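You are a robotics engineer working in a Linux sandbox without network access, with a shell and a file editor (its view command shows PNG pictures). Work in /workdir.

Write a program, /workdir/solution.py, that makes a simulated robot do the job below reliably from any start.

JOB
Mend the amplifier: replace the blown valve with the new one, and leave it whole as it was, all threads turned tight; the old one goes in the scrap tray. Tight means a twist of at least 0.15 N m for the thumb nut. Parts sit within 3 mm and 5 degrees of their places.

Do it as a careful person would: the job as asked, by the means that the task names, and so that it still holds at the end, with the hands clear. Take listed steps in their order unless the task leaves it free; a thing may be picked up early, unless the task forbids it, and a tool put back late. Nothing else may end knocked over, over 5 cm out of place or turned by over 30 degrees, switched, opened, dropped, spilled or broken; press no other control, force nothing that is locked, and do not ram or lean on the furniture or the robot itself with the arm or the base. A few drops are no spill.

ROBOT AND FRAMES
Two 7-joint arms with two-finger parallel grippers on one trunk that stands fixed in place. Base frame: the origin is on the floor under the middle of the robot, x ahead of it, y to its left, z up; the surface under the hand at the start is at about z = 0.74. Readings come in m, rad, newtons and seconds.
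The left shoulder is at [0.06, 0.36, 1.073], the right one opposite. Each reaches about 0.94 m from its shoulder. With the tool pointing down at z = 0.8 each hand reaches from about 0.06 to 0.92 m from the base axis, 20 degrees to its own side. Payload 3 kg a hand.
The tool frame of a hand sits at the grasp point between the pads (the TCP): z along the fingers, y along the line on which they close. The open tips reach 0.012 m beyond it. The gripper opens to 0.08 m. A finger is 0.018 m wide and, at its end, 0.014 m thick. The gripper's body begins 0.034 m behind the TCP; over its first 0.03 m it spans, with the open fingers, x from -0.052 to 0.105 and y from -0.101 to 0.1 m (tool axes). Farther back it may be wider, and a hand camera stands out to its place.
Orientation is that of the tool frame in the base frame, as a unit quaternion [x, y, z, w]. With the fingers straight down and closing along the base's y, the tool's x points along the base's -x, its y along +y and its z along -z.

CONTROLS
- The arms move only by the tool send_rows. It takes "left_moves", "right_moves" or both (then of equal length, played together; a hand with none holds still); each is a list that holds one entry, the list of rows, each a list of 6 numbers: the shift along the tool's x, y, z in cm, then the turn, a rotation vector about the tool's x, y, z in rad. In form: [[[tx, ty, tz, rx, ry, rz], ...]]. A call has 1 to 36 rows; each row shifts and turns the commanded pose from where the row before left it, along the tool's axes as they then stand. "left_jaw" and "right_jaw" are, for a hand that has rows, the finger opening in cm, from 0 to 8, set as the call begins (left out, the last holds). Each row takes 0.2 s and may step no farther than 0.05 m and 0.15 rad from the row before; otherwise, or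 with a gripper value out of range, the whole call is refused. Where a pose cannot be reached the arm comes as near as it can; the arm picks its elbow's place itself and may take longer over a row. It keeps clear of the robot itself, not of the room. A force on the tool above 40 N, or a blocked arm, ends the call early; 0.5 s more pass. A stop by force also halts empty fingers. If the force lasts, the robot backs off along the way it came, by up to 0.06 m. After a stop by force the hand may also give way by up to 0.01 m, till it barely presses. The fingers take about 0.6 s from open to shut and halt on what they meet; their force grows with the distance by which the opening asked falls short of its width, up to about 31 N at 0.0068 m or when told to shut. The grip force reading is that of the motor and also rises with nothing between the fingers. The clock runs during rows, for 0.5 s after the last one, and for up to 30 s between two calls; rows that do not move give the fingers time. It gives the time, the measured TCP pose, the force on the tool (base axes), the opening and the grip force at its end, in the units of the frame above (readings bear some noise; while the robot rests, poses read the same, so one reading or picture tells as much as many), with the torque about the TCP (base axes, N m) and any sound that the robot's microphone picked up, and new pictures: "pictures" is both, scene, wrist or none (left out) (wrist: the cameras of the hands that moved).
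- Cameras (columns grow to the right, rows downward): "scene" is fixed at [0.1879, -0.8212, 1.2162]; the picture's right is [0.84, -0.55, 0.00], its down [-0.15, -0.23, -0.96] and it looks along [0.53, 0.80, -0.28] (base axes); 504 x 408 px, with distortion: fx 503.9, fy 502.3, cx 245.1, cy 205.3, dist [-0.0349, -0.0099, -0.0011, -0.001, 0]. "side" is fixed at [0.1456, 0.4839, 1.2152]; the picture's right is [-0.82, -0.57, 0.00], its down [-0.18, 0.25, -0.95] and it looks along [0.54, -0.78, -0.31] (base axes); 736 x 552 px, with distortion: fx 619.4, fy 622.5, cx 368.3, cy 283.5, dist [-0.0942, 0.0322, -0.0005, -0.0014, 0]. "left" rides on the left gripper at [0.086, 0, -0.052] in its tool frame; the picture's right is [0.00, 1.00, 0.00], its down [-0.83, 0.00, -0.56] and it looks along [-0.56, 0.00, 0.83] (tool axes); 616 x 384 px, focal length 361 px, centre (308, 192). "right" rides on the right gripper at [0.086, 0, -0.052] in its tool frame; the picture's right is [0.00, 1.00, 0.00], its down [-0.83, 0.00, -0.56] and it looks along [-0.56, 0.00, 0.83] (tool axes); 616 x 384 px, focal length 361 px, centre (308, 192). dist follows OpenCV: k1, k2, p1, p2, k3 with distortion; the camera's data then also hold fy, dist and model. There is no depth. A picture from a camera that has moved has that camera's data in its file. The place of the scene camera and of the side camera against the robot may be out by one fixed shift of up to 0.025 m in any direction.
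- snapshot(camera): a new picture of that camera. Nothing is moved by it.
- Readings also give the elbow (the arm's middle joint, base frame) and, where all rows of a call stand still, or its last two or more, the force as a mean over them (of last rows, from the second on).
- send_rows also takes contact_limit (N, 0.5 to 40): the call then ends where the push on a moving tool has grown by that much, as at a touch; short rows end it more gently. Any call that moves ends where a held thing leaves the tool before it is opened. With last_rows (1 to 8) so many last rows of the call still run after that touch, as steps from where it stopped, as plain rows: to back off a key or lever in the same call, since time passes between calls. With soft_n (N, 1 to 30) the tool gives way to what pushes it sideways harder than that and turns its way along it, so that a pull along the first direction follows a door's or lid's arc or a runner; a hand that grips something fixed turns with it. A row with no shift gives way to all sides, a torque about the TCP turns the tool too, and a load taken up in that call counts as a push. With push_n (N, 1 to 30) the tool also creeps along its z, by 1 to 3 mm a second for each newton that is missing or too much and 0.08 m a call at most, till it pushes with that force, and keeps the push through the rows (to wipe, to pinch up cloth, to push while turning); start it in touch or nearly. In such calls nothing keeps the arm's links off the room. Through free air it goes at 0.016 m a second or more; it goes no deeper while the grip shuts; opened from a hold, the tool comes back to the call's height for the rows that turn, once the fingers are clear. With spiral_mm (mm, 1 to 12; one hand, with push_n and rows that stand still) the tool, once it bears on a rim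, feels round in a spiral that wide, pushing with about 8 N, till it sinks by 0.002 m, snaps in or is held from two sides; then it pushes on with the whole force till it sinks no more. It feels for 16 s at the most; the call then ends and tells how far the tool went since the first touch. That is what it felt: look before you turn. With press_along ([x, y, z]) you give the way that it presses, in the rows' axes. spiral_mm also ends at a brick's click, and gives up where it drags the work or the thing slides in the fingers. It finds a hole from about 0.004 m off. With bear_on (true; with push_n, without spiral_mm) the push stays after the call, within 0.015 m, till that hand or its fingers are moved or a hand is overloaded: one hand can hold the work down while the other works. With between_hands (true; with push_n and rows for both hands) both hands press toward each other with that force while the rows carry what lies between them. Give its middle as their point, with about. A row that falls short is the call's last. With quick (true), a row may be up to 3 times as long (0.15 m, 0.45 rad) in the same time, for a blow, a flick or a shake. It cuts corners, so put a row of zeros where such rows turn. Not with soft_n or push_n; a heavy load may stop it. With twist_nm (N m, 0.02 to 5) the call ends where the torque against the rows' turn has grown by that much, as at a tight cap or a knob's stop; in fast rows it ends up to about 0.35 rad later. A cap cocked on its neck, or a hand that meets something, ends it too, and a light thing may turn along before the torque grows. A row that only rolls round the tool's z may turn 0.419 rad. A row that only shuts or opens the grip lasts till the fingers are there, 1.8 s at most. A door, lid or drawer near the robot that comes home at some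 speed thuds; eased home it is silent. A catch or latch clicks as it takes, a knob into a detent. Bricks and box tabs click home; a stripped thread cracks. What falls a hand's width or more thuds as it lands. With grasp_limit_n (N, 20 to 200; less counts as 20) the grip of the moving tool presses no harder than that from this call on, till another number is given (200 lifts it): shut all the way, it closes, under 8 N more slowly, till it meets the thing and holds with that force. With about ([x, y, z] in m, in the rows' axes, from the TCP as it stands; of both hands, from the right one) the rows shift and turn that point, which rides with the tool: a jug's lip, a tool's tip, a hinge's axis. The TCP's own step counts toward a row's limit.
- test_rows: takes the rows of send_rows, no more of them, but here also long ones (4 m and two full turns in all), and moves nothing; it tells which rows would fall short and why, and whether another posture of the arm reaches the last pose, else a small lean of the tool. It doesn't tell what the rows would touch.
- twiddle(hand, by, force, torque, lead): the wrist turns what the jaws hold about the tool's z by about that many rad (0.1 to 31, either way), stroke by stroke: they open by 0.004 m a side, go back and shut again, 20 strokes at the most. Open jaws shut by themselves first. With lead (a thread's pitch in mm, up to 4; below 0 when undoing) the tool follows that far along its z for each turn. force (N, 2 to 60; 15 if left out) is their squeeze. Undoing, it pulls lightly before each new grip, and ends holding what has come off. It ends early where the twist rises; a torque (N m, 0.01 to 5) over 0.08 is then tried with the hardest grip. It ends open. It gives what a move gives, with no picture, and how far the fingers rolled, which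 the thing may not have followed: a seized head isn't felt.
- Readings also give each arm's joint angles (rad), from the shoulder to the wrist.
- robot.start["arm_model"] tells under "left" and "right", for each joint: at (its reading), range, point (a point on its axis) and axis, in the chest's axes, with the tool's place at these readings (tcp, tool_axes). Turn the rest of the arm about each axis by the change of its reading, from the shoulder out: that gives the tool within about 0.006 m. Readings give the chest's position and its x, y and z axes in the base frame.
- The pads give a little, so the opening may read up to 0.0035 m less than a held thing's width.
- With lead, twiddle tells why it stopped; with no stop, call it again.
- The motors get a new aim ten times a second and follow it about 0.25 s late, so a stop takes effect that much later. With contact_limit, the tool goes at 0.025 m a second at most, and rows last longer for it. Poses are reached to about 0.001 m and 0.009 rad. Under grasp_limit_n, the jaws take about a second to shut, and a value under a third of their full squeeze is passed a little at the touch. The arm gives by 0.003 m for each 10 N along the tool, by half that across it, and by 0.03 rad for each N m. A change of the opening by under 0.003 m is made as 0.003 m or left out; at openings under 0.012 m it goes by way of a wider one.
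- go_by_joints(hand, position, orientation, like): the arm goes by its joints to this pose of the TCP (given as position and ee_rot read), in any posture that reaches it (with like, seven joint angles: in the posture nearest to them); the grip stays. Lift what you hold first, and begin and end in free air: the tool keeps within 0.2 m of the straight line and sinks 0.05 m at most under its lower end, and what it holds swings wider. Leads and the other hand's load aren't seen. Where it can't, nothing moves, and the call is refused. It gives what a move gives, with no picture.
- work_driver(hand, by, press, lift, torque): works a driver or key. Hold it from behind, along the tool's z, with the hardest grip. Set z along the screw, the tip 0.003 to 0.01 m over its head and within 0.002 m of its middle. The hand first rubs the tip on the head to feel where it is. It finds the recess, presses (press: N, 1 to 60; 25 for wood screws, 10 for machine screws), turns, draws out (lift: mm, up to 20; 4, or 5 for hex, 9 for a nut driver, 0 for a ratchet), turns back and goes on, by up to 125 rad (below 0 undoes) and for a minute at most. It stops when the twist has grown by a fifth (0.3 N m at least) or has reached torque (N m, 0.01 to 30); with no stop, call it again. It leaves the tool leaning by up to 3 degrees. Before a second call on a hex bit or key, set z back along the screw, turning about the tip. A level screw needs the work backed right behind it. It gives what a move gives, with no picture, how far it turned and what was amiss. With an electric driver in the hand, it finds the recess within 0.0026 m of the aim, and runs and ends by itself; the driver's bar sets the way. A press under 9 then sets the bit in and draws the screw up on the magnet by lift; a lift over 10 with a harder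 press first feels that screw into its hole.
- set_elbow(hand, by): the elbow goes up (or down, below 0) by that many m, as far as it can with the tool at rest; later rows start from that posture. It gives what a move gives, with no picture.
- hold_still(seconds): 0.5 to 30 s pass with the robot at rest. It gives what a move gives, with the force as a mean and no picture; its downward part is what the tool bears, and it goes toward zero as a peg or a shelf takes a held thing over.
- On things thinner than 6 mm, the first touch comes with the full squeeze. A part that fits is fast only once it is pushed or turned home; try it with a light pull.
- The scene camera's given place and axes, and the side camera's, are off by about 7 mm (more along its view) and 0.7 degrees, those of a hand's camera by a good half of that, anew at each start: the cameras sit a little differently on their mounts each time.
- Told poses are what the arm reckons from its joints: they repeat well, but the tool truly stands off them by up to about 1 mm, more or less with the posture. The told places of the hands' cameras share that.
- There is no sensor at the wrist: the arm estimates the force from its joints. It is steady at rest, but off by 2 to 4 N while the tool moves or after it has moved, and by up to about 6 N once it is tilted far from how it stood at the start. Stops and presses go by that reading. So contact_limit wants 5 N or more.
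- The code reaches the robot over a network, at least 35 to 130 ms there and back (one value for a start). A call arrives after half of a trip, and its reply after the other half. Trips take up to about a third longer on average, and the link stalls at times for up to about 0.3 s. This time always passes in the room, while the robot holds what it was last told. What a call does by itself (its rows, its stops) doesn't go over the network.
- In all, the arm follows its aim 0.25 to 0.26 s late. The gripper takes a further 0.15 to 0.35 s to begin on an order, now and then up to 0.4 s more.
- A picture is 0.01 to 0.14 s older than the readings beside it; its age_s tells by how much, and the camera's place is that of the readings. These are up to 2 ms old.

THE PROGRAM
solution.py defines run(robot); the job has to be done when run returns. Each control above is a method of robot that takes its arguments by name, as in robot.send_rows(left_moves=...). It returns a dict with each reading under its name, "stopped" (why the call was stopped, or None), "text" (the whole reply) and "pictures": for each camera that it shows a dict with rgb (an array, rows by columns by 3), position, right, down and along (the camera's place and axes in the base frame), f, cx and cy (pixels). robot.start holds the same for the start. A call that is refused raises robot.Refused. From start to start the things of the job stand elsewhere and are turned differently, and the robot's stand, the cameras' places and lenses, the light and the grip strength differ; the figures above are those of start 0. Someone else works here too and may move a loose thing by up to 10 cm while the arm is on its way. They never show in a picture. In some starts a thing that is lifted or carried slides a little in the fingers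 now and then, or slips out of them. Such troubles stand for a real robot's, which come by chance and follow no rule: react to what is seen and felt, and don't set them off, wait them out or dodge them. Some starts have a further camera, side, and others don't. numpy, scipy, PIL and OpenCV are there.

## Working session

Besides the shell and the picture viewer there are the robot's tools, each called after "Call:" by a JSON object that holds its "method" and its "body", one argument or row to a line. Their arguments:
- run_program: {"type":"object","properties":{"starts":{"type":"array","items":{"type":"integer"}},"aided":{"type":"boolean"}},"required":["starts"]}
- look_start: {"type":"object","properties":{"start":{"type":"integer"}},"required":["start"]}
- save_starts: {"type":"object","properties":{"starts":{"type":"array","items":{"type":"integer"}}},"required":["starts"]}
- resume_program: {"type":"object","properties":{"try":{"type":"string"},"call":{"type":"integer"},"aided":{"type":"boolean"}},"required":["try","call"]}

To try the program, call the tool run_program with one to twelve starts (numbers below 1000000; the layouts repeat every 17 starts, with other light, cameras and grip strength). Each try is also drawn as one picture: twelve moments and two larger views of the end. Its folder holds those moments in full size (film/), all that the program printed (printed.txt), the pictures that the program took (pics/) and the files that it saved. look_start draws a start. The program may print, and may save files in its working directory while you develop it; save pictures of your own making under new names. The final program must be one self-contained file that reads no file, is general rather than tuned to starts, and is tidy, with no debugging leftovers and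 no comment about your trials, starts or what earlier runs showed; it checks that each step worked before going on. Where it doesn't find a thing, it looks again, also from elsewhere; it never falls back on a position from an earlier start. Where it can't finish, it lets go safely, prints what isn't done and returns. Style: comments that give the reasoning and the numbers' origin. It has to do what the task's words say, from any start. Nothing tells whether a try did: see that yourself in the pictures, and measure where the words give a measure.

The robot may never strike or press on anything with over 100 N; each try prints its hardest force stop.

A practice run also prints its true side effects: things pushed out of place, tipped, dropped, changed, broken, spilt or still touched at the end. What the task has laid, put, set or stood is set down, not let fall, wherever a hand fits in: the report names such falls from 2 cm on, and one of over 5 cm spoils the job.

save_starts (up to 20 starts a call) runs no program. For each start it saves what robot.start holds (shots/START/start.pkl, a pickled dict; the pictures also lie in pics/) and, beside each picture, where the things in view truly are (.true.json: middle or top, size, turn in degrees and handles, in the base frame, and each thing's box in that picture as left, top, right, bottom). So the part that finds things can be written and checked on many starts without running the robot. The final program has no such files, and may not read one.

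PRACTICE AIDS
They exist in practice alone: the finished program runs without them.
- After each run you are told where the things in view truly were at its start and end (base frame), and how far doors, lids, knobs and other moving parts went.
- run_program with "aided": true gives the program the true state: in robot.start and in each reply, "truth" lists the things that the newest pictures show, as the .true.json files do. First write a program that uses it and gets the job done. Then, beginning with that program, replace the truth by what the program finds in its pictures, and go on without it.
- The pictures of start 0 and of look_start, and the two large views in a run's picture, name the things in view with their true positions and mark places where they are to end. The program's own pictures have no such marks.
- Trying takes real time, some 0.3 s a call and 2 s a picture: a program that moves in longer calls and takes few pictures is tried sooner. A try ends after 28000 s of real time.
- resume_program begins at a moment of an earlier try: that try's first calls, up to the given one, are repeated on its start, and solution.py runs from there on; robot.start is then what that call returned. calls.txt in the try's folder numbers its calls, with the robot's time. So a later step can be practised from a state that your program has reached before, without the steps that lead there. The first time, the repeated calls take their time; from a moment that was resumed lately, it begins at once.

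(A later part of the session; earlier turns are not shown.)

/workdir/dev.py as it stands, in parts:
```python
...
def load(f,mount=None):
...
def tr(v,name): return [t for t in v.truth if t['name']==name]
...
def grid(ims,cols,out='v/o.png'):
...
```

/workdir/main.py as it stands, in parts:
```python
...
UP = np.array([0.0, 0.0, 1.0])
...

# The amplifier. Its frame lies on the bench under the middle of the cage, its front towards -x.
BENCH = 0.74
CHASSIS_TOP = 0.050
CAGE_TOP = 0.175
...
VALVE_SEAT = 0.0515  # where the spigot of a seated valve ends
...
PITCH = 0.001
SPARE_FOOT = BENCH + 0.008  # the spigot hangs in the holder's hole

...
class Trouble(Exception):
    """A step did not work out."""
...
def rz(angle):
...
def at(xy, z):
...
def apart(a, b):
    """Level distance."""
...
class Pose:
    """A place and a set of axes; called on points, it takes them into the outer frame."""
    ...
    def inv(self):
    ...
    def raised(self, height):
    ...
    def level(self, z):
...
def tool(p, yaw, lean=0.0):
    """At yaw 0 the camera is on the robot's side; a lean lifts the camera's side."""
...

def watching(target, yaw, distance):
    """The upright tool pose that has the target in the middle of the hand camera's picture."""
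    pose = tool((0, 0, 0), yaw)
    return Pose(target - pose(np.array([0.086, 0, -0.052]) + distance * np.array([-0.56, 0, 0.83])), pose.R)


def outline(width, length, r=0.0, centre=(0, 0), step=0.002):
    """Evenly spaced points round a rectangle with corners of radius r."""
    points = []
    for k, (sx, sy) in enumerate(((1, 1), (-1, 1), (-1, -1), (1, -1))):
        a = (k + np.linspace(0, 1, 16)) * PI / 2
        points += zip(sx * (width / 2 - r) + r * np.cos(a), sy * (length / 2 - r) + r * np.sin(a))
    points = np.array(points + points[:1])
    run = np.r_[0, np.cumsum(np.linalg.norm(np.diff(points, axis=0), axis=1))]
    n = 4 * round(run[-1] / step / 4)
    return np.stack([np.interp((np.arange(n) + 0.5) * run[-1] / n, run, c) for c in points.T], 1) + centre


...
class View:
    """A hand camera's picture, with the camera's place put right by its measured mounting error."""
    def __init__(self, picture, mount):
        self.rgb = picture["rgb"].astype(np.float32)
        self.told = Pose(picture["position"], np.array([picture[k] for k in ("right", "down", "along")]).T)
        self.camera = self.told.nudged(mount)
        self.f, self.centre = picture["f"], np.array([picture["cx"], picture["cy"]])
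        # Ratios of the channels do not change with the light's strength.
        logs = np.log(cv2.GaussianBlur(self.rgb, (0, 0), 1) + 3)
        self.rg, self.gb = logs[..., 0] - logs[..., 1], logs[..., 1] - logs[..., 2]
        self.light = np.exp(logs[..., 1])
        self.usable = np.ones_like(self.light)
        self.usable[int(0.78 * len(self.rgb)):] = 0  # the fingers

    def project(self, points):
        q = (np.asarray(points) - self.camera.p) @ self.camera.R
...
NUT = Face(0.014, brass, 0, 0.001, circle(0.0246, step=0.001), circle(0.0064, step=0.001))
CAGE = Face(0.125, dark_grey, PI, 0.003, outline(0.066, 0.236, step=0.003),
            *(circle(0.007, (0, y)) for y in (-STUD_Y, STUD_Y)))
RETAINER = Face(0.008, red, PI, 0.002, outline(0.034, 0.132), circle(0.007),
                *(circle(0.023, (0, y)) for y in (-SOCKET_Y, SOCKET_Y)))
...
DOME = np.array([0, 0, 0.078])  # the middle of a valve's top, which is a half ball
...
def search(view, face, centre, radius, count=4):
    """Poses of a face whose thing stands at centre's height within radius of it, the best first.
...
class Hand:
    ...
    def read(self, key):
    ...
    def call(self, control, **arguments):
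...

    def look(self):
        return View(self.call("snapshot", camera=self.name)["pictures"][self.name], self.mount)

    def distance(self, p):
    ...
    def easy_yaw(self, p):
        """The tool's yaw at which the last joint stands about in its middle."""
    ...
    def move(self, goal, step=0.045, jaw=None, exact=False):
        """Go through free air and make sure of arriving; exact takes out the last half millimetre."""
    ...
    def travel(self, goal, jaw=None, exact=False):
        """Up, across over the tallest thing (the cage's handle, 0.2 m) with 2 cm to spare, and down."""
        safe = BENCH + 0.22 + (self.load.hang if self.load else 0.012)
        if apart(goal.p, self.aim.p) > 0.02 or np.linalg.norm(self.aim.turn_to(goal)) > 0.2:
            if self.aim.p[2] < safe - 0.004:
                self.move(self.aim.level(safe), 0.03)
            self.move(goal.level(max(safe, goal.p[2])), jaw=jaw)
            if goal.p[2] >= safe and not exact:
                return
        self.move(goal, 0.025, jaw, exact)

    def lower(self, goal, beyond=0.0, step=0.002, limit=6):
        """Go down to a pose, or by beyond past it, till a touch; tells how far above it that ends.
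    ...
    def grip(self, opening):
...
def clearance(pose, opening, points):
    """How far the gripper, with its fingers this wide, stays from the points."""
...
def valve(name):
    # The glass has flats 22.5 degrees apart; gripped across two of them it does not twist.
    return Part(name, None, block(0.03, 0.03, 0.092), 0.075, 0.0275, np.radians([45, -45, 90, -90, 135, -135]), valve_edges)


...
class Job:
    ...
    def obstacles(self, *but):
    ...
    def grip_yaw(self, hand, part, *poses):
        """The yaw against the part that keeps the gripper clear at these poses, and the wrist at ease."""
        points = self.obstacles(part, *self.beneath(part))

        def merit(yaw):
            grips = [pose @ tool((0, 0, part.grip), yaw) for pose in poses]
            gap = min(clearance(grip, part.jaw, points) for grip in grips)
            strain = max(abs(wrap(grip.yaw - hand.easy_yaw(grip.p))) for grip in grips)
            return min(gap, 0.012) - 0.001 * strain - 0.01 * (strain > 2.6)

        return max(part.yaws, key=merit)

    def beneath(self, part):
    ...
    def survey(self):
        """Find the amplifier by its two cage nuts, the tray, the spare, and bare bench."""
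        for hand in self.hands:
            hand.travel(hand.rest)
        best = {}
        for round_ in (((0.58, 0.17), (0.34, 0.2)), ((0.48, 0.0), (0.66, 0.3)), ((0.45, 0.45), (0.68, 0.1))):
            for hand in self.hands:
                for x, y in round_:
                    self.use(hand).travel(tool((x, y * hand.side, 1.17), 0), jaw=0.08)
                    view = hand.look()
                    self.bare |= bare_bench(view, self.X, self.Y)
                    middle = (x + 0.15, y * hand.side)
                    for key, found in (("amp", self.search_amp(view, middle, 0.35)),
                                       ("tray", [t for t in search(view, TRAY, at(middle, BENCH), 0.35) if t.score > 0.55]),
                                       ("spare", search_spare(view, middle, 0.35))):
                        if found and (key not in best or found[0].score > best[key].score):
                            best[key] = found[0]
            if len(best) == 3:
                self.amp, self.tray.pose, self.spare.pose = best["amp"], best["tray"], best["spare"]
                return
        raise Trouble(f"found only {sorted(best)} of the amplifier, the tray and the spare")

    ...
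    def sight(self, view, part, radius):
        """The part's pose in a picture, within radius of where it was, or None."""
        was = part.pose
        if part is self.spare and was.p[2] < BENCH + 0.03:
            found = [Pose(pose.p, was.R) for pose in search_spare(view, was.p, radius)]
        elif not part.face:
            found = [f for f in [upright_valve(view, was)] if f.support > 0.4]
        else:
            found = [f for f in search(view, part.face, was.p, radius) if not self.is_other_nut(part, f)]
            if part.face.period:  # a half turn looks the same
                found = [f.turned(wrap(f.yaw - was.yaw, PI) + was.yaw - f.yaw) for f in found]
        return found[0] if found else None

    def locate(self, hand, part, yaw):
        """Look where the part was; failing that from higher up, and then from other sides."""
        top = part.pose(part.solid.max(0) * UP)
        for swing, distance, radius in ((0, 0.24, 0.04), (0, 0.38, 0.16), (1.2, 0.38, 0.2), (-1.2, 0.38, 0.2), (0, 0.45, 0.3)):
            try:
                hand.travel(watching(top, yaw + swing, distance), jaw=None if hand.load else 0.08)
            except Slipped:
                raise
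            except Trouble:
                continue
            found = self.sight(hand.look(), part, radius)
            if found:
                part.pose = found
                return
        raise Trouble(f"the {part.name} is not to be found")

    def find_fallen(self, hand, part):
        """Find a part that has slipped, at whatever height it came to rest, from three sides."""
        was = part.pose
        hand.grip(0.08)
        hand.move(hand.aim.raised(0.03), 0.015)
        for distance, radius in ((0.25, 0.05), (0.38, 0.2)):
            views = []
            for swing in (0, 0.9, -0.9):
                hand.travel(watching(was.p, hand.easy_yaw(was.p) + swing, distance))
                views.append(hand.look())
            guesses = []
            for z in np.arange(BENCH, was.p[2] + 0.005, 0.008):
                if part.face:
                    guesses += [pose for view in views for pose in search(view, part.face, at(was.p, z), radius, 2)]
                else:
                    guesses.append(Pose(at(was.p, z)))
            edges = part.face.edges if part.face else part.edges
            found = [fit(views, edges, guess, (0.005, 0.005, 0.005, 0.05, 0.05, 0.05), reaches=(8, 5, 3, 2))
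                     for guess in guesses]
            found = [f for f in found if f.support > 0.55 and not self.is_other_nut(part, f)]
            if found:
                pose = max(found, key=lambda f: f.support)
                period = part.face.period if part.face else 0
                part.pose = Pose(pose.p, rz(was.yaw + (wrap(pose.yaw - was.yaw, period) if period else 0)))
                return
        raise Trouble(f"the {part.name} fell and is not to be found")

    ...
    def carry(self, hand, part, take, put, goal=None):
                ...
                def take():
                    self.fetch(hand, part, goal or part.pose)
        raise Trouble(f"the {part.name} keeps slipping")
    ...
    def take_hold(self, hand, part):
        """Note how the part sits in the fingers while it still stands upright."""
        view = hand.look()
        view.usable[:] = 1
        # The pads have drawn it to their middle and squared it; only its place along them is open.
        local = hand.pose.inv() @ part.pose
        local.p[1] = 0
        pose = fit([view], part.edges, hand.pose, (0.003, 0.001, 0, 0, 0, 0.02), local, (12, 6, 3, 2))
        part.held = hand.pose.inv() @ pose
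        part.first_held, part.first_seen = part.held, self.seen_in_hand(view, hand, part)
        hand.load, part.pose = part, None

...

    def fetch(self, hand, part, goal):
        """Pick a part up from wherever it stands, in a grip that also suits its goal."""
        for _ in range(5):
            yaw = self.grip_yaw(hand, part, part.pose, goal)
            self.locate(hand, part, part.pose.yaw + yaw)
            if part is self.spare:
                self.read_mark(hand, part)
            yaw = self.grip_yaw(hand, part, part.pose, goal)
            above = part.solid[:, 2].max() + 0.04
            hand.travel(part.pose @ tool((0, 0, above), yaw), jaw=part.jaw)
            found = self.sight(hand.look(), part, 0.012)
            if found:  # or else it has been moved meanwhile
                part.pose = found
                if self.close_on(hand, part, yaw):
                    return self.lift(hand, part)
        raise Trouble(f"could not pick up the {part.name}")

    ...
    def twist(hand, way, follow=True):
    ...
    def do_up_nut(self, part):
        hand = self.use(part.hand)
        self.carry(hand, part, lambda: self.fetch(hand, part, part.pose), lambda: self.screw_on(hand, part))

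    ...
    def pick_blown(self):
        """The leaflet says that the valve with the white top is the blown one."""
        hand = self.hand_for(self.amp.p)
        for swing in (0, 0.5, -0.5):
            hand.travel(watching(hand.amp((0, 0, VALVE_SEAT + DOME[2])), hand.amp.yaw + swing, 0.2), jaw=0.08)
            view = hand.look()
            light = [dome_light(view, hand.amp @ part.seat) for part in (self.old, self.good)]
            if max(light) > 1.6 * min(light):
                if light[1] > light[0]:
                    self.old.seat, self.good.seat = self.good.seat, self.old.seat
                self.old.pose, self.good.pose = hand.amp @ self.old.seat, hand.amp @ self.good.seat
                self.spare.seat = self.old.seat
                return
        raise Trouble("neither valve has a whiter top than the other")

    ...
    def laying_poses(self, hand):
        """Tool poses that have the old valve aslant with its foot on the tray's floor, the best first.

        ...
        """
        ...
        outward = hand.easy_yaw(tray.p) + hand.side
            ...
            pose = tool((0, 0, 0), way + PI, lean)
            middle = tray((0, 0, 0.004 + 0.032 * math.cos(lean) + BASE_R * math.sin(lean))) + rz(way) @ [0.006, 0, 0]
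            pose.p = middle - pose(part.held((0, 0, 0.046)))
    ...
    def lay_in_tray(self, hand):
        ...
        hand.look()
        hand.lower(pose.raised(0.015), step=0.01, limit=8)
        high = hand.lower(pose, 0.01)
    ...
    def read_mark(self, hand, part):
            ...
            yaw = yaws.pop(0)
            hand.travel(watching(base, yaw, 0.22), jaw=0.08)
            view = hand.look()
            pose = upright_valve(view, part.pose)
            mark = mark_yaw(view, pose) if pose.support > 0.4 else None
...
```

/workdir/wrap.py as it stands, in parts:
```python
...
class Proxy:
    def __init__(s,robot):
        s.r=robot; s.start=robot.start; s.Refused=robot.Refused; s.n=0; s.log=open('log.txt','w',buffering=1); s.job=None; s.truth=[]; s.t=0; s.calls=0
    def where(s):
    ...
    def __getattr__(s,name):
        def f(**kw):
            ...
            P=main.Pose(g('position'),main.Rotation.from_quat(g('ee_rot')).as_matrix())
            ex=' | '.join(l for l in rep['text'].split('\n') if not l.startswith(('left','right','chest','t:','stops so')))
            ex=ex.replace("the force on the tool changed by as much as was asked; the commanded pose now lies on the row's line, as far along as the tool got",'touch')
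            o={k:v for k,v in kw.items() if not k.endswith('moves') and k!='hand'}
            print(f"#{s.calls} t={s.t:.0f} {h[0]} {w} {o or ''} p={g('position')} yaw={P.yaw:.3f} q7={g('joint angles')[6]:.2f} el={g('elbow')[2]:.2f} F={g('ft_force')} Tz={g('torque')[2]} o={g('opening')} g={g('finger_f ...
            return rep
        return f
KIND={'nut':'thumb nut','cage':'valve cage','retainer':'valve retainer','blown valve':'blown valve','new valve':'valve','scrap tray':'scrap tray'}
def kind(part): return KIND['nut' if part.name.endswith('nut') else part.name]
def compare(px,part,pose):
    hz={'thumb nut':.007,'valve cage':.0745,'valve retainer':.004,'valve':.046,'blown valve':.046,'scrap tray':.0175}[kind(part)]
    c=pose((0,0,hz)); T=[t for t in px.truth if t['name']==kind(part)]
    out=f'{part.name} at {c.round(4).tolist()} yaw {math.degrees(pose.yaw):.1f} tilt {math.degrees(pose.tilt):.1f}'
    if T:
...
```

Call:
{"method": "run_program", "body": {
  "starts": [0,10,1,3,4,6],
  "aided": true
}}

```text
start 0: the program crashed; ended at 15 s after 15 calls; force stops 0; side effects: wj valve right is still touched; picture: runs/017_start0/film.png
truly, at the start (base frame, m): valve retainer middle [0.706, -0.195, 0.884], turned -90.0 degrees; valve cage middle [0.706, -0.195, 0.864], turned -90.0 degrees; valve middle [0.706, -0.15, 0.837], turned -90.0 degrees; valve middle [0.554, -0.271, 0.794], turned -101.0 degrees; thumb nut middle [0.706, -0.195, 0.895], turned -90.0 degrees; thumb nut middle [0.706, -0.094, 0.922], turned -90.0 degrees; thumb nut middle [0.706, -0.296, 0.922], turned -90.0 degrees; blown valve middle [0.706, -0.24, 0.837], turned -90.0 degrees; scrap top [0.565, -0.108, 0.744], turned -78.0 degrees; valve holder middle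 [0.554, -0.271, 0.751], turned -101.0 degrees; diffuser block middle [0.591, -0.483, 0.781], turned -96.0 degrees; diffuser block middle [0.515, -0.485, 0.757], turned -90.0 degrees; scrap tray middle [0.565, -0.108, 0.757], turned -78.0 degrees; diffuser block middle [0.667, -0.483, 0.781], turned -91.0 degrees; diffuser block middle [0.515, -0.56, 0.757], turned -84.0 degrees; diffuser block middle [0.588, -0.56, 0.769], turned -87.0 degrees
truly, at the end (base frame, m): valve retainer middle [0.706, -0.195, 0.884], turned -90.0 degrees; valve cage middle [0.706, -0.195, 0.864], turned -90.0 degrees; valve middle [0.706, -0.15, 0.837], turned -90.0 degrees; valve middle [0.554, -0.271, 0.794], turned -101.0 degrees; thumb nut middle [0.706, -0.195, 0.895], turned -90.0 degrees; thumb nut middle [0.706, -0.094, 0.922], turned -90.0 degrees; thumb nut middle [0.706, -0.296, 0.922], turned -90.0 degrees; blown valve middle [0.706, -0.24, 0.837], turned -90.0 degrees; scrap top [0.565, -0.108, 0.744], turned -78.0 degrees; valve holder middle [0.554, -0.271, 0.751], turned -101.0 degrees; scrap tray middle [0.565, -0.108, 0.757], turned -78.0 degrees; valve amplifier middle [0.743, -0.195, 0.832], turned -90.0 degrees; diffuser block middle [0.591, -0.483, 0.781], turned -96.0 degrees; diffuser block middle [0.515, -0.485, 0.757], turned -90.0 degrees; diffuser block middle [0.667, -0.483, 0.781], turned -91.0 degrees; diffuser block middle [0.743, -0.48, 0.793], turned -95.0 degrees
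Traceback (most recent call last):
  File "/workdir/exp_slip.py", line 29, in run
    print('GRIP',n,file=log); h.call('snapshot',camera='right')
                              ~~~~~~^^^^^^^^^^^^^^^^^^^^^^^^^^^
  File "/workdir/exp_slip.py", line 16, in call
    print(f"t={r['t']:.1f} {control} z={h.pose.p[2]:.3f} q={q.round(1).tolist()} tilt={t['tilt']} yaw={t['yaw']-round(math.degrees(h.pose.yaw))} o={h.read('opening')} g={h.read('finger_force')} {r['stopped'] or ''}",file=log)
               ~^^^^^
KeyError: 't'

start 10: the program crashed; ended at 14 s after 12 calls; force stops 0; side effects: wj valve right is still touched; picture: runs/017_start10/film.png
truly, at the start (base frame, m): valve retainer middle [0.656, 0.005, 0.884], turned -90.0 degrees; valve cage middle [0.656, 0.005, 0.864], turned -90.0 degrees; valve middle [0.656, 0.05, 0.837], turned -90.0 degrees; valve middle [0.534, -0.173, 0.794], turned -89.0 degrees; thumb nut middle [0.656, 0.005, 0.895], turned -90.0 degrees; thumb nut middle [0.656, 0.106, 0.922], turned -90.0 degrees; thumb nut middle [0.656, -0.096, 0.922], turned -90.0 degrees; blown valve middle [0.656, -0.04, 0.837], turned -90.0 degrees; scrap top [0.502, -0.033, 0.744], turned -168.0 degrees; diffuser block middle [0.541, -0.283, 0.781], turned -96.0 degrees; diffuser block middle [0.617, -0.283, 0.781], turned -91.0 degrees; diffuser block middle [0.538, -0.36, 0.769], turned -87.0 degrees; diffuser block middle [0.693, -0.28, 0.793], turned -95.0 degrees; diffuser block middle [0.465, -0.285, 0.757], turned -90.0 degrees; diffuser block middle [0.465, -0.36, 0.757], turned -84.0 degrees; valve holder middle [0.534, -0.173, 0.751], turned -89.0 degrees
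truly, at the end (base frame, m): valve retainer middle [0.656, 0.005, 0.884], turned -90.0 degrees; valve cage middle [0.656, 0.005, 0.864], turned -90.0 degrees; valve middle [0.656, 0.05, 0.837], turned -90.0 degrees; valve middle [0.534, -0.174, 0.794], turned -89.0 degrees; thumb nut middle [0.656, 0.005, 0.895], turned -90.0 degrees; thumb nut middle [0.656, 0.106, 0.922], turned -90.0 degrees; thumb nut middle [0.656, -0.096, 0.922], turned -90.0 degrees; blown valve middle [0.656, -0.04, 0.837], turned -90.0 degrees; scrap top [0.502, -0.033, 0.744], turned -168.0 degrees; valve holder middle [0.534, -0.173, 0.751], turned -89.0 degrees; diffuser block middle [0.541, -0.283, 0.781], turned -96.0 degrees; diffuser block middle [0.617, -0.283, 0.781], turned -91.0 degrees; diffuser block middle [0.465, -0.285, 0.757], turned -90.0 degrees; scrap tray middle [0.502, -0.033, 0.757], turned -168.0 degrees; diffuser block middle [0.693, -0.28, 0.793], turned -95.0 degrees; diffuser block middle [0.538, -0.36, 0.769], turned -87.0 degrees
Traceback (most recent call last):
  File "/workdir/exp_slip.py", line 29, in run
    print('GRIP',n,file=log); h.call('snapshot',camera='right')
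                              ~~~~~~^^^^^^^^^^^^^^^^^^^^^^^^^^^
  File "/workdir/exp_slip.py", line 16, in call
    print(f"t={r['t']:.1f} {control} z={h.pose.p[2]:.3f} q={q.round(1).tolist()} tilt={t['tilt']} yaw={t['yaw']-round(math.degrees(h.pose.yaw))} o={h.read('opening')} g={h.read('finger_force')} {r['stopped'] or ''}",file=log)
               ~^^^^^
KeyError: 't'

start 1: the program crashed; ended at 12 s after 12 calls; force stops 0; side effects: wj valve right is still touched; picture: runs/017_start1/film.png
truly, at the start (base frame, m): valve retainer middle [0.656, 0.005, 0.884], turned -90.0 degrees; valve cage middle [0.656, 0.005, 0.864], turned -90.0 degrees; valve middle [0.656, 0.05, 0.837], turned -90.0 degrees; valve middle [0.544, -0.095, 0.794], turned -90.0 degrees; thumb nut middle [0.656, 0.005, 0.895], turned -90.0 degrees; thumb nut middle [0.656, 0.106, 0.922], turned -90.0 degrees; thumb nut middle [0.656, -0.096, 0.922], turned -90.0 degrees; blown valve middle [0.656, -0.04, 0.837], turned -90.0 degrees; scrap top [0.511, 0.093, 0.744], turned -105.0 degrees; diffuser block middle [0.693, -0.28, 0.793], turned -95.0 degrees; diffuser block middle [0.617, -0.283, 0.781], turned -91.0 degrees; diffuser block middle [0.541, -0.283, 0.781], turned -96.0 degrees; diffuser block middle [0.769, -0.28, 0.793], turned -92.0 degrees; red plug middle [0.554, 0.406, 0.746], turned 90.0 degrees; diffuser block middle [0.538, -0.36, 0.769], turned -87.0 degrees
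truly, at the end (base frame, m): valve retainer middle [0.656, 0.005, 0.884], turned -90.0 degrees; valve cage middle [0.656, 0.005, 0.864], turned -90.0 degrees; valve middle [0.656, 0.05, 0.837], turned -90.0 degrees; valve middle [0.544, -0.095, 0.794], turned -90.0 degrees; thumb nut middle [0.656, 0.005, 0.895], turned -90.0 degrees; thumb nut middle [0.656, 0.106, 0.922], turned -90.0 degrees; thumb nut middle [0.656, -0.096, 0.922], turned -90.0 degrees; blown valve middle [0.656, -0.04, 0.837], turned -90.0 degrees; scrap top [0.511, 0.093, 0.744], turned -105.0 degrees; valve holder middle [0.544, -0.095, 0.751], turned -90.0 degrees; diffuser block middle [0.541, -0.283, 0.781], turned -96.0 degrees; valve amplifier middle [0.693, 0.005, 0.832], turned -90.0 degrees; scrap tray middle [0.511, 0.093, 0.757], turned -105.0 degrees; diffuser block middle [0.617, -0.283, 0.781], turned -91.0 degrees; diffuser block middle [0.465, -0.285, 0.757], turned -90.0 degrees; diffuser block middle [0.693, -0.28, 0.793], turned -95.0 degrees
Traceback (most recent call last):
  File "/workdir/exp_slip.py", line 29, in run
    print('GRIP',n,file=log); h.call('snapshot',camera='right')
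                              ~~~~~~^^^^^^^^^^^^^^^^^^^^^^^^^^^
  File "/workdir/exp_slip.py", line 16, in call
    print(f"t={r['t']:.1f} {control} z={h.pose.p[2]:.3f} q={q.round(1).tolist()} tilt={t['tilt']} yaw={t['yaw']-round(math.degrees(h.pose.yaw))} o={h.read('opening')} g={h.read('finger_force')} {r['stopped'] or ''}",file=log)
               ~^^^^^
KeyError: 't'

start 3: the program crashed; ended at 15 s after 12 calls; force stops 0; side effects: wj valve right is still touched; picture: runs/017_start3/film.png
truly, at the start (base frame, m): valve retainer middle [0.756, -0.145, 0.884], turned -90.0 degrees; valve cage middle [0.756, -0.145, 0.864], turned -90.0 degrees; valve middle [0.756, -0.1, 0.837], turned -90.0 degrees; valve middle [0.611, -0.35, 0.794], turned -82.0 degrees; thumb nut middle [0.756, -0.145, 0.895], turned -90.0 degrees; thumb nut middle [0.756, -0.044, 0.922], turned -90.0 degrees; thumb nut middle [0.756, -0.246, 0.922], turned -90.0 degrees; blown valve middle [0.756, -0.19, 0.837], turned -90.0 degrees; scrap top [0.621, -0.216, 0.744], turned -20.0 degrees; red plug middle [0.654, 0.256, 0.746], turned 90.0 degrees; red plug middle [0.654, 0.294, 0.746], turned 90.0 degrees; diffuser block middle [0.641, -0.433, 0.781], turned -96.0 degrees; valve holder middle [0.611, -0.35, 0.751], turned -82.0 degrees; red patch lead middle [0.753, 0.275, 0.743]; diffuser block middle [0.565, -0.435, 0.757], turned -90.0 degrees; orange plug middle [0.654, 0.328, 0.746], turned 90.0 degrees
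truly, at the end (base frame, m): valve retainer middle [0.756, -0.145, 0.884], turned -90.0 degrees; valve cage middle [0.756, -0.145, 0.864], turned -90.0 degrees; valve middle [0.756, -0.1, 0.837], turned -90.0 degrees; valve middle [0.611, -0.35, 0.794], turned -82.0 degrees; thumb nut middle [0.756, -0.145, 0.895], turned -90.0 degrees; thumb nut middle [0.756, -0.044, 0.922], turned -90.0 degrees; thumb nut middle [0.756, -0.246, 0.922], turned -90.0 degrees; blown valve middle [0.756, -0.19, 0.837], turned -90.0 degrees; scrap top [0.621, -0.216, 0.744], turned -20.0 degrees; valve holder middle [0.611, -0.35, 0.751], turned -82.0 degrees; diffuser block middle [0.641, -0.433, 0.781], turned -96.0 degrees; diffuser block middle [0.565, -0.435, 0.757], turned -90.0 degrees; diffuser block middle [0.717, -0.433, 0.781], turned -91.0 degrees; scrap tray middle [0.621, -0.216, 0.757], turned -20.0 degrees; diffuser block middle [0.638, -0.51, 0.769], turned -87.0 degrees; diffuser block middle [0.565, -0.51, 0.757], turned -84.0 degrees
Traceback (most recent call last):
  File "/workdir/exp_slip.py", line 29, in run
    print('GRIP',n,file=log); h.call('snapshot',camera='right')
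                              ~~~~~~^^^^^^^^^^^^^^^^^^^^^^^^^^^
  File "/workdir/exp_slip.py", line 16, in call
    print(f"t={r['t']:.1f} {control} z={h.pose.p[2]:.3f} q={q.round(1).tolist()} tilt={t['tilt']} yaw={t['yaw']-round(math.degrees(h.pose.yaw))} o={h.read('opening')} g={h.read('finger_force')} {r['stopped'] or ''}",file=log)
               ~^^^^^
KeyError: 't'

start 4: the program crashed; ended at 16 s after 15 calls; force stops 0; side effects: wj valve right is still touched; picture: runs/017_start4/film.png
truly, at the start (base frame, m): valve retainer middle [0.706, -0.195, 0.884], turned -90.0 degrees; valve cage middle [0.706, -0.195, 0.864], turned -90.0 degrees; valve middle [0.706, -0.15, 0.837], turned -90.0 degrees; valve middle [0.589, -0.272, 0.794], turned -118.0 degrees; thumb nut middle [0.706, -0.195, 0.895], turned -90.0 degrees; thumb nut middle [0.706, -0.094, 0.922], turned -90.0 degrees; thumb nut middle [0.706, -0.296, 0.922], turned -90.0 degrees; blown valve middle [0.706, -0.24, 0.837], turned -90.0 degrees; scrap top [0.57, -0.048, 0.744], turned -100.0 degrees; diffuser block middle [0.591, -0.483, 0.781], turned -96.0 degrees
truly, at the end (base frame, m): valve retainer middle [0.706, -0.195, 0.884], turned -90.0 degrees; valve cage middle [0.706, -0.195, 0.864], turned -90.0 degrees; valve middle [0.706, -0.15, 0.837], turned -90.0 degrees; valve middle [0.589, -0.272, 0.794], turned -118.0 degrees; thumb nut middle [0.706, -0.094, 0.922], turned -90.0 degrees; thumb nut middle [0.706, -0.296, 0.922], turned -90.0 degrees; blown valve middle [0.706, -0.24, 0.837], turned -90.0 degrees; scrap top [0.57, -0.048, 0.744], turned -100.0 degrees; valve holder middle [0.589, -0.272, 0.751], turned -118.0 degrees; valve amplifier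 middle [0.743, -0.195, 0.832], turned -90.0 degrees; diffuser block middle [0.591, -0.483, 0.781], turned -96.0 degrees; diffuser block middle [0.667, -0.483, 0.781], turned -91.0 degrees; diffuser block middle [0.515, -0.485, 0.757], turned -90.0 degrees; scrap tray middle [0.57, -0.048, 0.757], turned -100.0 degrees; diffuser block middle [0.743, -0.48, 0.793], turned -95.0 degrees; diffuser block middle [0.588, -0.56, 0.769], turned -87.0 degrees
Traceback (most recent call last):
  File "/workdir/exp_slip.py", line 29, in run
    print('GRIP',n,file=log); h.call('snapshot',camera='right')
                              ~~~~~~^^^^^^^^^^^^^^^^^^^^^^^^^^^
  File "/workdir/exp_slip.py", line 16, in call
    print(f"t={r['t']:.1f} {control} z={h.pose.p[2]:.3f} q={q.round(1).tolist()} tilt={t['tilt']} yaw={t['yaw']-round(math.degrees(h.pose.yaw))} o={h.read('opening')} g={h.read('finger_force')} {r['stopped'] or ''}",file=log)
               ~^^^^^
KeyError: 't'

start 6: the program crashed; ended at 16 s after 15 calls; force stops 0; side effects: wj valve right is still touched; picture: runs/017_start6/film.png
truly, at the start (base frame, m): valve retainer middle [0.656, 0.005, 0.884], turned -90.0 degrees; valve cage middle [0.656, 0.005, 0.864], turned -90.0 degrees; valve middle [0.656, 0.05, 0.837], turned -90.0 degrees; valve middle [0.514, -0.093, 0.794], turned -69.0 degrees; thumb nut middle [0.656, 0.005, 0.895], turned -90.0 degrees; thumb nut middle [0.656, 0.106, 0.922], turned -90.0 degrees; thumb nut middle [0.656, -0.096, 0.922], turned -90.0 degrees; blown valve middle [0.656, -0.04, 0.837], turned -90.0 degrees; scrap top [0.498, 0.108, 0.744], turned -94.0 degrees; diffuser block middle [0.541, -0.283, 0.781], turned -96.0 degrees; diffuser block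 middle [0.617, -0.283, 0.781], turned -91.0 degrees; diffuser block middle [0.693, -0.28, 0.793], turned -95.0 degrees; valve holder middle [0.514, -0.093, 0.751], turned -69.0 degrees; diffuser block middle [0.465, -0.285, 0.757], turned -90.0 degrees; diffuser block middle [0.538, -0.36, 0.769], turned -87.0 degrees
truly, at the end (base frame, m): valve retainer middle [0.656, 0.005, 0.884], turned -90.0 degrees; valve cage middle [0.656, 0.005, 0.864], turned -90.0 degrees; valve middle [0.656, 0.05, 0.837], turned -90.0 degrees; valve middle [0.514, -0.093, 0.794], turned -69.0 degrees; thumb nut middle [0.656, 0.005, 0.895], turned -90.0 degrees; thumb nut middle [0.656, 0.106, 0.922], turned -90.0 degrees; thumb nut middle [0.656, -0.096, 0.922], turned -90.0 degrees; blown valve middle [0.656, -0.04, 0.837], turned -90.0 degrees; scrap top [0.498, 0.108, 0.744], turned -94.0 degrees; valve holder middle [0.514, -0.093, 0.751], turned -69.0 degrees; diffuser block middle [0.541, -0.283, 0.781], turned -96.0 degrees; diffuser block middle [0.465, -0.285, 0.757], turned -90.0 degrees; scrap tray middle [0.498, 0.108, 0.757], turned -94.0 degrees; valve amplifier middle [0.693, 0.005, 0.832], turned -90.0 degrees; diffuser block middle [0.617, -0.283, 0.781], turned -91.0 degrees; diffuser block middle [0.693, -0.28, 0.793], turned -95.0 degrees
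Traceback (most recent call last):
  File "/workdir/exp_slip.py", line 29, in run
    print('GRIP',n,file=log); h.call('snapshot',camera='right')
                              ~~~~~~^^^^^^^^^^^^^^^^^^^^^^^^^^^
  File "/workdir/exp_slip.py", line 16, in call
    print(f"t={r['t']:.1f} {control} z={h.pose.p[2]:.3f} q={q.round(1).tolist()} tilt={t['tilt']} yaw={t['yaw']-round(math.degrees(h.pose.yaw))} o={h.read('opening')} g={h.read('finger_force')} {r['stopped'] or ''}",file=log)
               ~^^^^^
KeyError: 't'
```

```bash
cd /workdir && sed -i "s/t={r\['t'\]:.1f}/t={rd['t']:.1f}/" exp_slip.py && python3 -c "import exp_slip"
```

```text
(no output)
```

Call:
{"method": "run_program", "body": {
  "starts": [10],
  "aided": true
}}

```text
start 10: the program ran to its end; ended at 253 s after 247 calls; force stops 0; side effects: none; picture: runs/018_start10/film.png
truly, at the start (base frame, m): valve retainer middle [0.656, 0.005, 0.884], turned -90.0 degrees; valve cage middle [0.656, 0.005, 0.864], turned -90.0 degrees; valve middle [0.656, 0.05, 0.837], turned -90.0 degrees; valve middle [0.534, -0.173, 0.794], turned -89.0 degrees; thumb nut middle [0.656, 0.005, 0.895], turned -90.0 degrees; thumb nut middle [0.656, 0.106, 0.922], turned -90.0 degrees; thumb nut middle [0.656, -0.096, 0.922], turned -90.0 degrees; blown valve middle [0.656, -0.04, 0.837], turned -90.0 degrees; scrap top [0.502, -0.033, 0.744], turned -168.0 degrees; diffuser block middle [0.541, -0.283, 0.781], turned -96.0 degrees; diffuser block middle [0.617, -0.283, 0.781], turned -91.0 degrees; diffuser block middle [0.538, -0.36, 0.769], turned -87.0 degrees; diffuser block middle [0.693, -0.28, 0.793], turned -95.0 degrees; diffuser block middle [0.465, -0.285, 0.757],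 turned -90.0 degrees; diffuser block middle [0.465, -0.36, 0.757], turned -84.0 degrees; valve holder middle [0.534, -0.173, 0.751], turned -89.0 degrees
truly, at the end (base frame, m): valve retainer middle [0.656, 0.005, 0.884], turned -90.0 degrees; valve cage middle [0.656, 0.005, 0.864], turned -90.0 degrees; valve middle [0.656, 0.05, 0.837], turned -90.0 degrees; valve middle [0.534, -0.17, 0.794], turned -88.0 degrees; thumb nut middle [0.656, 0.005, 0.895], turned -90.0 degrees; thumb nut middle [0.656, 0.106, 0.922], turned -90.0 degrees; thumb nut middle [0.656, -0.096, 0.922], turned -90.0 degrees; blown valve middle [0.656, -0.04, 0.837], turned -90.0 degrees; scrap top [0.502, -0.033, 0.744], turned -168.0 degrees; valve holder middle [0.534, -0.172, 0.751], turned -89.0 degrees; diffuser block middle [0.541, -0.283, 0.781], turned -96.0 degrees; diffuser block middle [0.617, -0.283, 0.781], turned -91.0 degrees; diffuser block middle [0.465, -0.285, 0.757], turned -90.0 degrees; scrap tray middle [0.502, -0.033, 0.757], turned -168.0 degrees; diffuser block middle [0.693, -0.28, 0.793], turned -95.0 degrees; diffuser block middle [0.538, -0.36, 0.769], turned -87.0 degrees
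```

```bash
cd /workdir && wc -l runs/018_start10/log.txt; head -n 45 runs/018_start10/log.txt | cut -c1-150; tail -n 4 runs/018_start10/log.txt | cut -c1-600
```

```text
96 runs/018_start10/log.txt
GRIP 0
t=13.4 snapshot z=0.823 q=[0.2, -0.0, 29.0] tilt=0 yaw=-90.0 o=0.0279 g=45.3 
t=15.4 send_rows z=0.848 q=[1.0, -0.1, 28.3] tilt=0 yaw=-90.0 o=0.0281 g=44.8 
t=16.9 send_rows z=0.883 q=[0.1, -0.1, 29.2] tilt=1 yaw=-90.0 o=0.0281 g=45.9 
t=18.3 send_rows z=0.883 q=[0.1, 0.1, 29.1] tilt=0 yaw=-90.0 o=0.0281 g=45.0 
t=20.1 send_rows z=0.983 q=[0.7, -0.4, 28.9] tilt=0 yaw=-90.0 o=0.0281 g=44.9 
t=23.7 hold_still z=0.983 q=[-0.0, -0.5, 28.9] tilt=0 yaw=-90.0 o=0.0281 g=45.3 
t=25.4 send_rows z=0.883 q=[0.2, 0.3, 28.9] tilt=1 yaw=-90.0 o=0.0281 g=44.9 
t=26.7 send_rows z=0.883 q=[0.1, -0.4, 28.8] tilt=1 yaw=-90.0 o=0.0281 g=45.1 
t=26.7 snapshot z=0.883 q=[0.1, -0.4, 28.8] tilt=1 yaw=-90.0 o=0.0281 g=45.1 
t=28.3 send_rows z=0.843 q=[0.5, -0.2, 29.1] tilt=1 yaw=-90.0 o=0.0281 g=45.4 
t=31.5 send_rows z=0.823 q=[0.7, -0.6, 28.9] tilt=1 yaw=-90.0 o=0.0281 g=44.8 stopped in row 12 (right hand): the force on the tool changed by as much
GRIP 1
t=45.1 snapshot z=0.824 q=[0.3, 0.3, 29.6] tilt=0 yaw=-90.0 o=0.0281 g=45.5 
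t=46.9 send_rows z=0.848 q=[0.4, -0.7, 29.4] tilt=0 yaw=-90.0 o=0.0281 g=45.4 
t=48.4 send_rows z=0.883 q=[0.5, 0.1, 28.9] tilt=0 yaw=-90.0 o=0.0281 g=44.9 
t=49.7 send_rows z=0.883 q=[0.3, 0.0, 29.3] tilt=0 yaw=-90.0 o=0.0281 g=45.0 
t=51.4 send_rows z=0.983 q=[0.6, -0.3, 29.1] tilt=0 yaw=-90.0 o=0.0281 g=45.0 
t=55.0 hold_still z=0.983 q=[0.3, -0.5, 29.2] tilt=0 yaw=-90.0 o=0.0281 g=44.8 
t=56.8 send_rows z=0.883 q=[-0.1, 0.1, 28.6] tilt=0 yaw=-90.0 o=0.0281 g=45.1 
t=58.1 send_rows z=0.882 q=[0.4, -0.3, 29.5] tilt=0 yaw=-90.0 o=0.0281 g=44.7 
t=58.1 snapshot z=0.882 q=[0.4, -0.3, 29.5] tilt=0 yaw=-90.0 o=0.0281 g=44.7 
t=60.0 send_rows z=0.843 q=[0.1, -0.1, 28.5] tilt=0 yaw=-90.0 o=0.0281 g=44.7 
t=63.2 send_rows z=0.823 q=[-0.3, -0.2, 29.4] tilt=0 yaw=-90.0 o=0.0281 g=44.4 stopped in row 11 (right hand): the force on the tool changed by as muc
GRIP 2
t=74.6 snapshot z=0.824 q=[1.3, -0.1, 29.5] tilt=0 yaw=-90.0 o=0.0279 g=45.0 
t=76.7 send_rows z=0.848 q=[0.6, 0.1, 29.0] tilt=0 yaw=-90.0 o=0.0279 g=44.9 
t=78.2 send_rows z=0.884 q=[0.6, -0.3, 28.9] tilt=0 yaw=-89.0 o=0.0279 g=45.1 
t=79.5 send_rows z=0.883 q=[0.6, -0.5, 29.0] tilt=0 yaw=-89.0 o=0.0279 g=44.4 
t=81.4 send_rows z=0.983 q=[-0.1, -0.0, 29.4] tilt=0 yaw=-89.0 o=0.0279 g=45.5 
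t=85.0 hold_still z=0.983 q=[0.0, 0.0, 29.3] tilt=0 yaw=-89.0 o=0.0279 g=45.5 
t=86.8 send_rows z=0.883 q=[0.4, -0.8, 29.0] tilt=0 yaw=-89.0 o=0.0279 g=45.0 
t=88.2 send_rows z=0.883 q=[1.0, -0.5, 28.8] tilt=0 yaw=-89.0 o=0.0279 g=45.2 
t=88.2 snapshot z=0.883 q=[1.0, -0.5, 29.8] tilt=0 yaw=-89.0 o=0.0279 g=45.2 
t=89.8 send_rows z=0.843 q=[0.0, -0.6, 29.3] tilt=0 yaw=-89.0 o=0.0279 g=45.0 
t=93.0 send_rows z=0.823 q=[0.6, -0.3, 29.4] tilt=0 yaw=-89.0 o=0.0279 g=45.1 stopped in row 12 (right hand): the force on the tool changed by as much
GRIP 3
t=106.8 snapshot z=0.823 q=[0.8, -0.3, 29.3] tilt=0 yaw=-90.0 o=0.0279 g=44.7 
t=108.6 send_rows z=0.848 q=[0.7, 0.2, 28.6] tilt=0 yaw=-90.0 o=0.0279 g=45.3 
t=110.1 send_rows z=0.883 q=[1.0, -0.1, 28.9] tilt=0 yaw=-90.0 o=0.0279 g=45.1 
t=111.5 send_rows z=0.883 q=[0.5, -0.5, 29.3] tilt=0 yaw=-90.0 o=0.0279 g=44.9 
t=113.1 send_rows z=0.984 q=[0.4, 0.3, 28.7] tilt=0 yaw=-90.0 o=0.0279 g=45.0 
t=116.7 hold_still z=0.983 q=[0.5, 0.4, 29.4] tilt=0 yaw=-90.0 o=0.0279 g=45.6 
t=118.6 send_rows z=0.883 q=[0.9, -0.3, 28.6] tilt=0 yaw=-90.0 o=0.0279 g=45.0 
t=119.9 send_rows z=0.884 q=[1.0, 0.1, 28.9] tilt=0 yaw=-90.0 o=0.0279 g=45.2 
t=245.2 send_rows z=0.883 q=[0.1, 0.0, 28.7] tilt=1 yaw=-90.0 o=0.0282 g=45.2 
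t=245.2 snapshot z=0.883 q=[0.1, 0.0, 28.7] tilt=1 yaw=-90.0 o=0.0282 g=45.2 
t=246.9 send_rows z=0.843 q=[-0.3, 0.4, 28.1] tilt=1 yaw=-90.0 o=0.0282 g=44.7 
t=249.8 send_rows z=0.823 q=[-0.2, 0.7, 27.9] tilt=1 yaw=-89.0 o=0.0282 g=44.8 
```

```bash
cd /workdir && cat > ed.py <<'E'
class Ed:
    def __init__(s,f='main.py'): s.f=f; s.s=open(f).read()
    def rep(s,a,b,n=1):
        assert s.s.count(a)==n,(a,s.s.count(a)); s.s=s.s.replace(a,b)
    def between(s,a,b,new):
        "replace from the start of a up to (not including) b"
        assert s.s.count(a)==1,(a,s.s.count(a)); i=s.s.index(a); j=s.s.index(b,i+len(a)); s.s=s.s[:i]+new+s.s[j:]
    def save(s): compile(s.s,s.f,'exec'); open(s.f,'w').write(s.s)
E
python3 - <<'E'
from ed import Ed
e=Ed()
e.between('def watching(','def outline(','''def watching(target, yaw, distance, slant=0.59):
    """The upright tool pose whose camera sees the target this far off the plumb line (0.59: its axis)."""
    pose = tool((0, 0, 0), yaw)
    sight = np.array([-math.sin(slant), 0, math.cos(slant)])
    return Pose(target - pose(CAMERA + distance * sight), pose.R)


''')
e.rep('''
# The amplifier. Its''','''CAMERA = np.array([0.086, 0, -0.052])  # in the tool's frame

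# The amplifier. Its''')
e.rep('''        self.usable[int(0.78 * len(self.rgb)):] = 0  # the fingers

''','''
    def hide(self, points):
        """Leave out the part of the picture that a thing with these corners covers."""
        hull = cv2.convexHull(np.round(self.project(points)).astype(np.int32))
        cv2.fillConvexPoly(self.usable, hull, 0)

''')
e.rep('''    def look(self):
        return View(self.call("snapshot", camera=self.name)["pictures"][self.name], self.mount)
''','''    def look(self, past_load=True):
        view = View(self.call("snapshot", camera=self.name)["pictures"][self.name], self.mount)
        half = self.read("opening") / 2
        for side in (1, -1):
            finger = itertools.product((-0.012, 0.012), (side * (half - 0.001), side * (half + 0.026)), (-0.03, 0.013))
            view.hide(self.pose(list(finger)))
        if self.load and past_load:
            view.hide((self.pose @ self.load.held)(self.load.solid))
        return view
''')
e.rep('''        self.move(goal, 0.025, jaw, exact)

''','''        if goal.p[2] < self.aim.p[2] - 0.005 and goal.p[2] < safe:
            if self.lower(goal, step=0.01, limit=10) > 0.005:
                self.move(self.aim.level(safe), 0.02)
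                raise Trouble(f"something is in the way at {goal.p.round(3)}")
        self.move(goal, 0.02, jaw, exact)

''')
e.rep("np.radians([45, -45, 90, -90, 135, -135])","np.radians([45, -45, 135, -135])")
e.rep('''    # The glass has flats 22.5 degrees apart; gripped across two of them it does not twist.
''','''    # The glass has flats 22.5 degrees apart; gripped across two of them it does not twist.
    # On a diagonal the gripper clears the studs, and no stud hides the valve from the camera.
''')
e.rep('''        return max(part.yaws, key=merit)
''','''        yaw = max(part.yaws, key=merit)
        if clearance(poses[0] @ tool((0, 0, part.grip), yaw), part.jaw, points) < 0.002:
            raise Trouble(f"there is no room for the gripper at the {part.name}")
        return yaw
''')
e.rep('''            grips = [pose @ tool((0, 0, part.grip), yaw) for pose in poses]''','''            grips = [pose @ tool((0, 0, part.grip), yaw) for pose in poses if pose]''')
e.rep("self.fetch(hand, part, goal or part.pose)","self.fetch(hand, part, goal)")
e.rep("lambda: self.fetch(hand, part, part.pose)","lambda: self.fetch(hand, part)")
e.rep("def fetch(self, hand, part, goal):","def fetch(self, hand, part, goal=None):")
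e.between('    def locate(self','    def find_fallen','''    def watch(self, hand, target, yaw, distance):
        """A picture of the target from this far, or from as much farther as keeps the gripper clear."""
        points, slant = self.obstacles(), 0.36 if hand.load else 0.59  # a load covers the picture's lower half
        while clearance(watching(target, yaw, distance, slant), 0.08, points) < 0.02:
            distance += 0.02
        hand.travel(watching(target, yaw, distance, slant), jaw=None if hand.load else 0.08)
        return hand.look()

    def locate(self, hand, part, yaw):
        """Look where the part was; failing that from higher up, and then from other sides."""
        top = part.pose(part.solid.max(0) * UP)
        for swing, distance, radius in ((0, 0.33, 0.04), (0, 0.4, 0.16), (1.2, 0.4, 0.2), (-1.2, 0.4, 0.2), (0, 0.45, 0.3)):
            try:
                view = self.watch(hand, top, yaw + swing, distance)
            except Slipped:
                raise
            except Trouble:
                continue
            found = self.sight(view, part, radius)
            if found:
                part.pose = found
                return
        raise Trouble(f"the {part.name} is not to be found")

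''')
e.rep('''            views = []
            for swing in (0, 0.9, -0.9):
                hand.travel(watching(was.p, hand.easy_yaw(was.p) + swing, distance))
                views.append(hand.look())
''','''            views = [self.watch(hand, at(was.p, BENCH + 0.05), hand.easy_yaw(was.p) + swing, distance)
                     for swing in (0, 0.9, -0.9)]
''')
e.rep("for distance, radius in ((0.25, 0.05), (0.38, 0.2)):","for distance, radius in ((0.33, 0.08), (0.42, 0.25)):")
e.rep('''        was = part.pose
        hand.grip(0.08)
''','''        was, part.pose = part.pose, None
        hand.grip(0.08)
''')
e.rep('''                part.pose = Pose(pose.p, rz(was.yaw''','''                # Three views give the height to 2 mm; what it may lie on gives it exactly.
                floors = BENCH + np.array([0, TRAY_FLOOR, CHASSIS_TOP, CAGE_TOP, part.seat.p[2]])
                floor = floors[abs(floors - pose.p[2]).argmin()]
                z = floor if abs(floor - pose.p[2]) < 0.003 else pose.p[2]
                part.pose = Pose(at(pose.p, z), rz(was.yaw''')
e.rep('''SPARE_FOOT =''','''TRAY_FLOOR = 0.004
SPARE_FOOT =''')
e.rep("tray((0, 0, 0.004 + 0.032","tray((0, 0, TRAY_FLOOR + 0.032")
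e.rep('''        view = hand.look()
        view.usable[:] = 1
''','''        view = hand.look()
''')
e.rep('''        view.usable[:] = 1
        fits''','''        fits''')
e.rep('''        view = hand.look()
        seen = self.seen_in_hand''','''        view = hand.look(past_load=False)
        seen = self.seen_in_hand''')
e.rep('''            hand.travel(watching(hand.amp((0, 0, VALVE_SEAT + DOME[2])), hand.amp.yaw + swing, 0.2), jaw=0.08)
            view = hand.look()
''','''            view = self.watch(hand, hand.amp((0, 0, VALVE_SEAT + DOME[2])), hand.amp.yaw + swing, 0.2)
''')
e.rep('''            hand.travel(watching(base, yaw, 0.22), jaw=0.08)
            view = hand.look()
''','''            view = self.watch(hand, base, yaw, 0.22)
''')
e.rep("        hand.look()\n        hand.lower(pose.raised(0.015)","        hand.lower(pose.raised(0.015)")
e.save()
e=Ed('wrap.py')
e.rep("""{ex[:300]}",file=s.log)
""","""{ex[:300]}",file=s.log)
            hh=[x for x in s.job.hands if x.name==h][0]; part=hh.load
            T=[t for t in rep.get('truth') or [] if part and t['name']==kind(part)]
            if T:
                t=min(T,key=lambda t:np.linalg.norm(t['centre']-P.p)); q=P.inv()(np.array(t['centre']))*1e3; tilt=t['tilt']-math.degrees(P.tilt)
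                if s.q is None or s.q[0] is not part.first_held: s.q=(part.first_held,q,tilt)
                elif np.linalg.norm(q-s.q[1])>2.2 or abs(tilt-s.q[2])>2.5:
                    print(f'    SLID {part.name} #{s.calls} {w[-40:]} z={P.p[2]:.3f} d={(q-s.q[1]).round(1).tolist()} tilt {s.q[2]:.0f}->{tilt:.0f} o={g("opening")}',file=s.log); s.q=(part.first_held,q,tilt)
""")
e.rep("s.calls=0","s.calls=0; s.q=None")
e.rep("""if not l.startswith""","""if not l.startswith""")
e.rep("o={k:v for k,v in kw.items() if not k.endswith('moves') and k!='hand'}","o=' '.join(f\"{k.split('_')[-1] if 'jaw' in k else k}={round(v,2) if isinstance(v,float) else v}\" for k,v in kw.items() if not k.endswith('moves') and k!='hand')")
e.save()
E
cat >> dev.py <<'E'
def masked(f):
    v=load(f); half=v.meta['opening']/2
    for side in (1,-1):
        v.hide(v.tool(list(itertools.product((-0.012,0.012),(side*(half-0.001),side*(half+0.026)),(-0.03,0.013)))))
    return v
E
cat > t1.py <<'E'
from dev import *
ims=[]
for f in sorted(glob.glob('runs/016_start*/p*carry-fetch.pkl')):
    v=masked(f); out=[]
    for name,face,h in (('valve cage',CAGE,.0745),('valve retainer',RETAINER,.004),('thumb nut',NUT,.007)):
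        for t in tr(v,name):
            if apart(t['centre'],v.tool.p)<0.01 and t['centre'][2]<0.83:
                r=search(v,face,np.array(t['centre'])-[0,0,h],0.012); out.append((name,[(round(float(p.score),2),round(float(p.support),2),((p.p-t['centre'])[:2]*1e3).round(1).tolist()) for p in r]))
    print(f[9:22],out)
    if f.split('/')[-1][:4] in('p059','p075','p054'): ims.append((v.rgb*(0.4+0.6*v.usable[...,None])).astype(np.uint8)[:,:,::-1])
grid(ims[:3],3)
E
python3 t1.py
```

```text
start10/p051_ []
start10/p056_ [('valve retainer', [(0.74, 0.9, [0.2, -0.2])])]
start10/p067_ [('thumb nut', [(0.64, 0.67, [-0.4, 0.3])])]
start10/p072_ [('valve cage', [])]
start10/p074_ [('valve cage', [])]
start10/p076_ [('valve cage', [])]
start10/p078_ [('valve cage', [])]
start10/p080_ [('valve cage', [])]
start2/p047_l []
start5/p054_r []
start5/p059_l [('valve retainer', [(0.64, 0.93, [0.1, -1.0])])]
start5/p061_l [('valve retainer', [(0.63, 0.95, [-0.1, -1.2])])]
start5/p063_l [('valve retainer', [(0.64, 0.95, [0.2, -1.3])])]
start5/p065_l [('valve retainer', [(0.65, 0.97, [-0.1, -1.1])])]
start5/p070_l [('thumb nut', [(0.65, 0.86, [-0.1, 0.0])])]
start5/p075_l [('valve cage', [(0.26, 1.0, [1.3, 0.0])])]
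start5/p077_l [('valve cage', [(0.27, 1.0, [1.5, -0.3])])]
start5/p079_l [('valve cage', [(0.26, 1.0, [1.3, 0.0])])]
start5/p081_l [('valve cage', [(0.26, 1.0, [1.3, -0.0])])]
start5/p083_l [('valve cage', [(0.27, 1.0, [1.5, -0.2])])]
```

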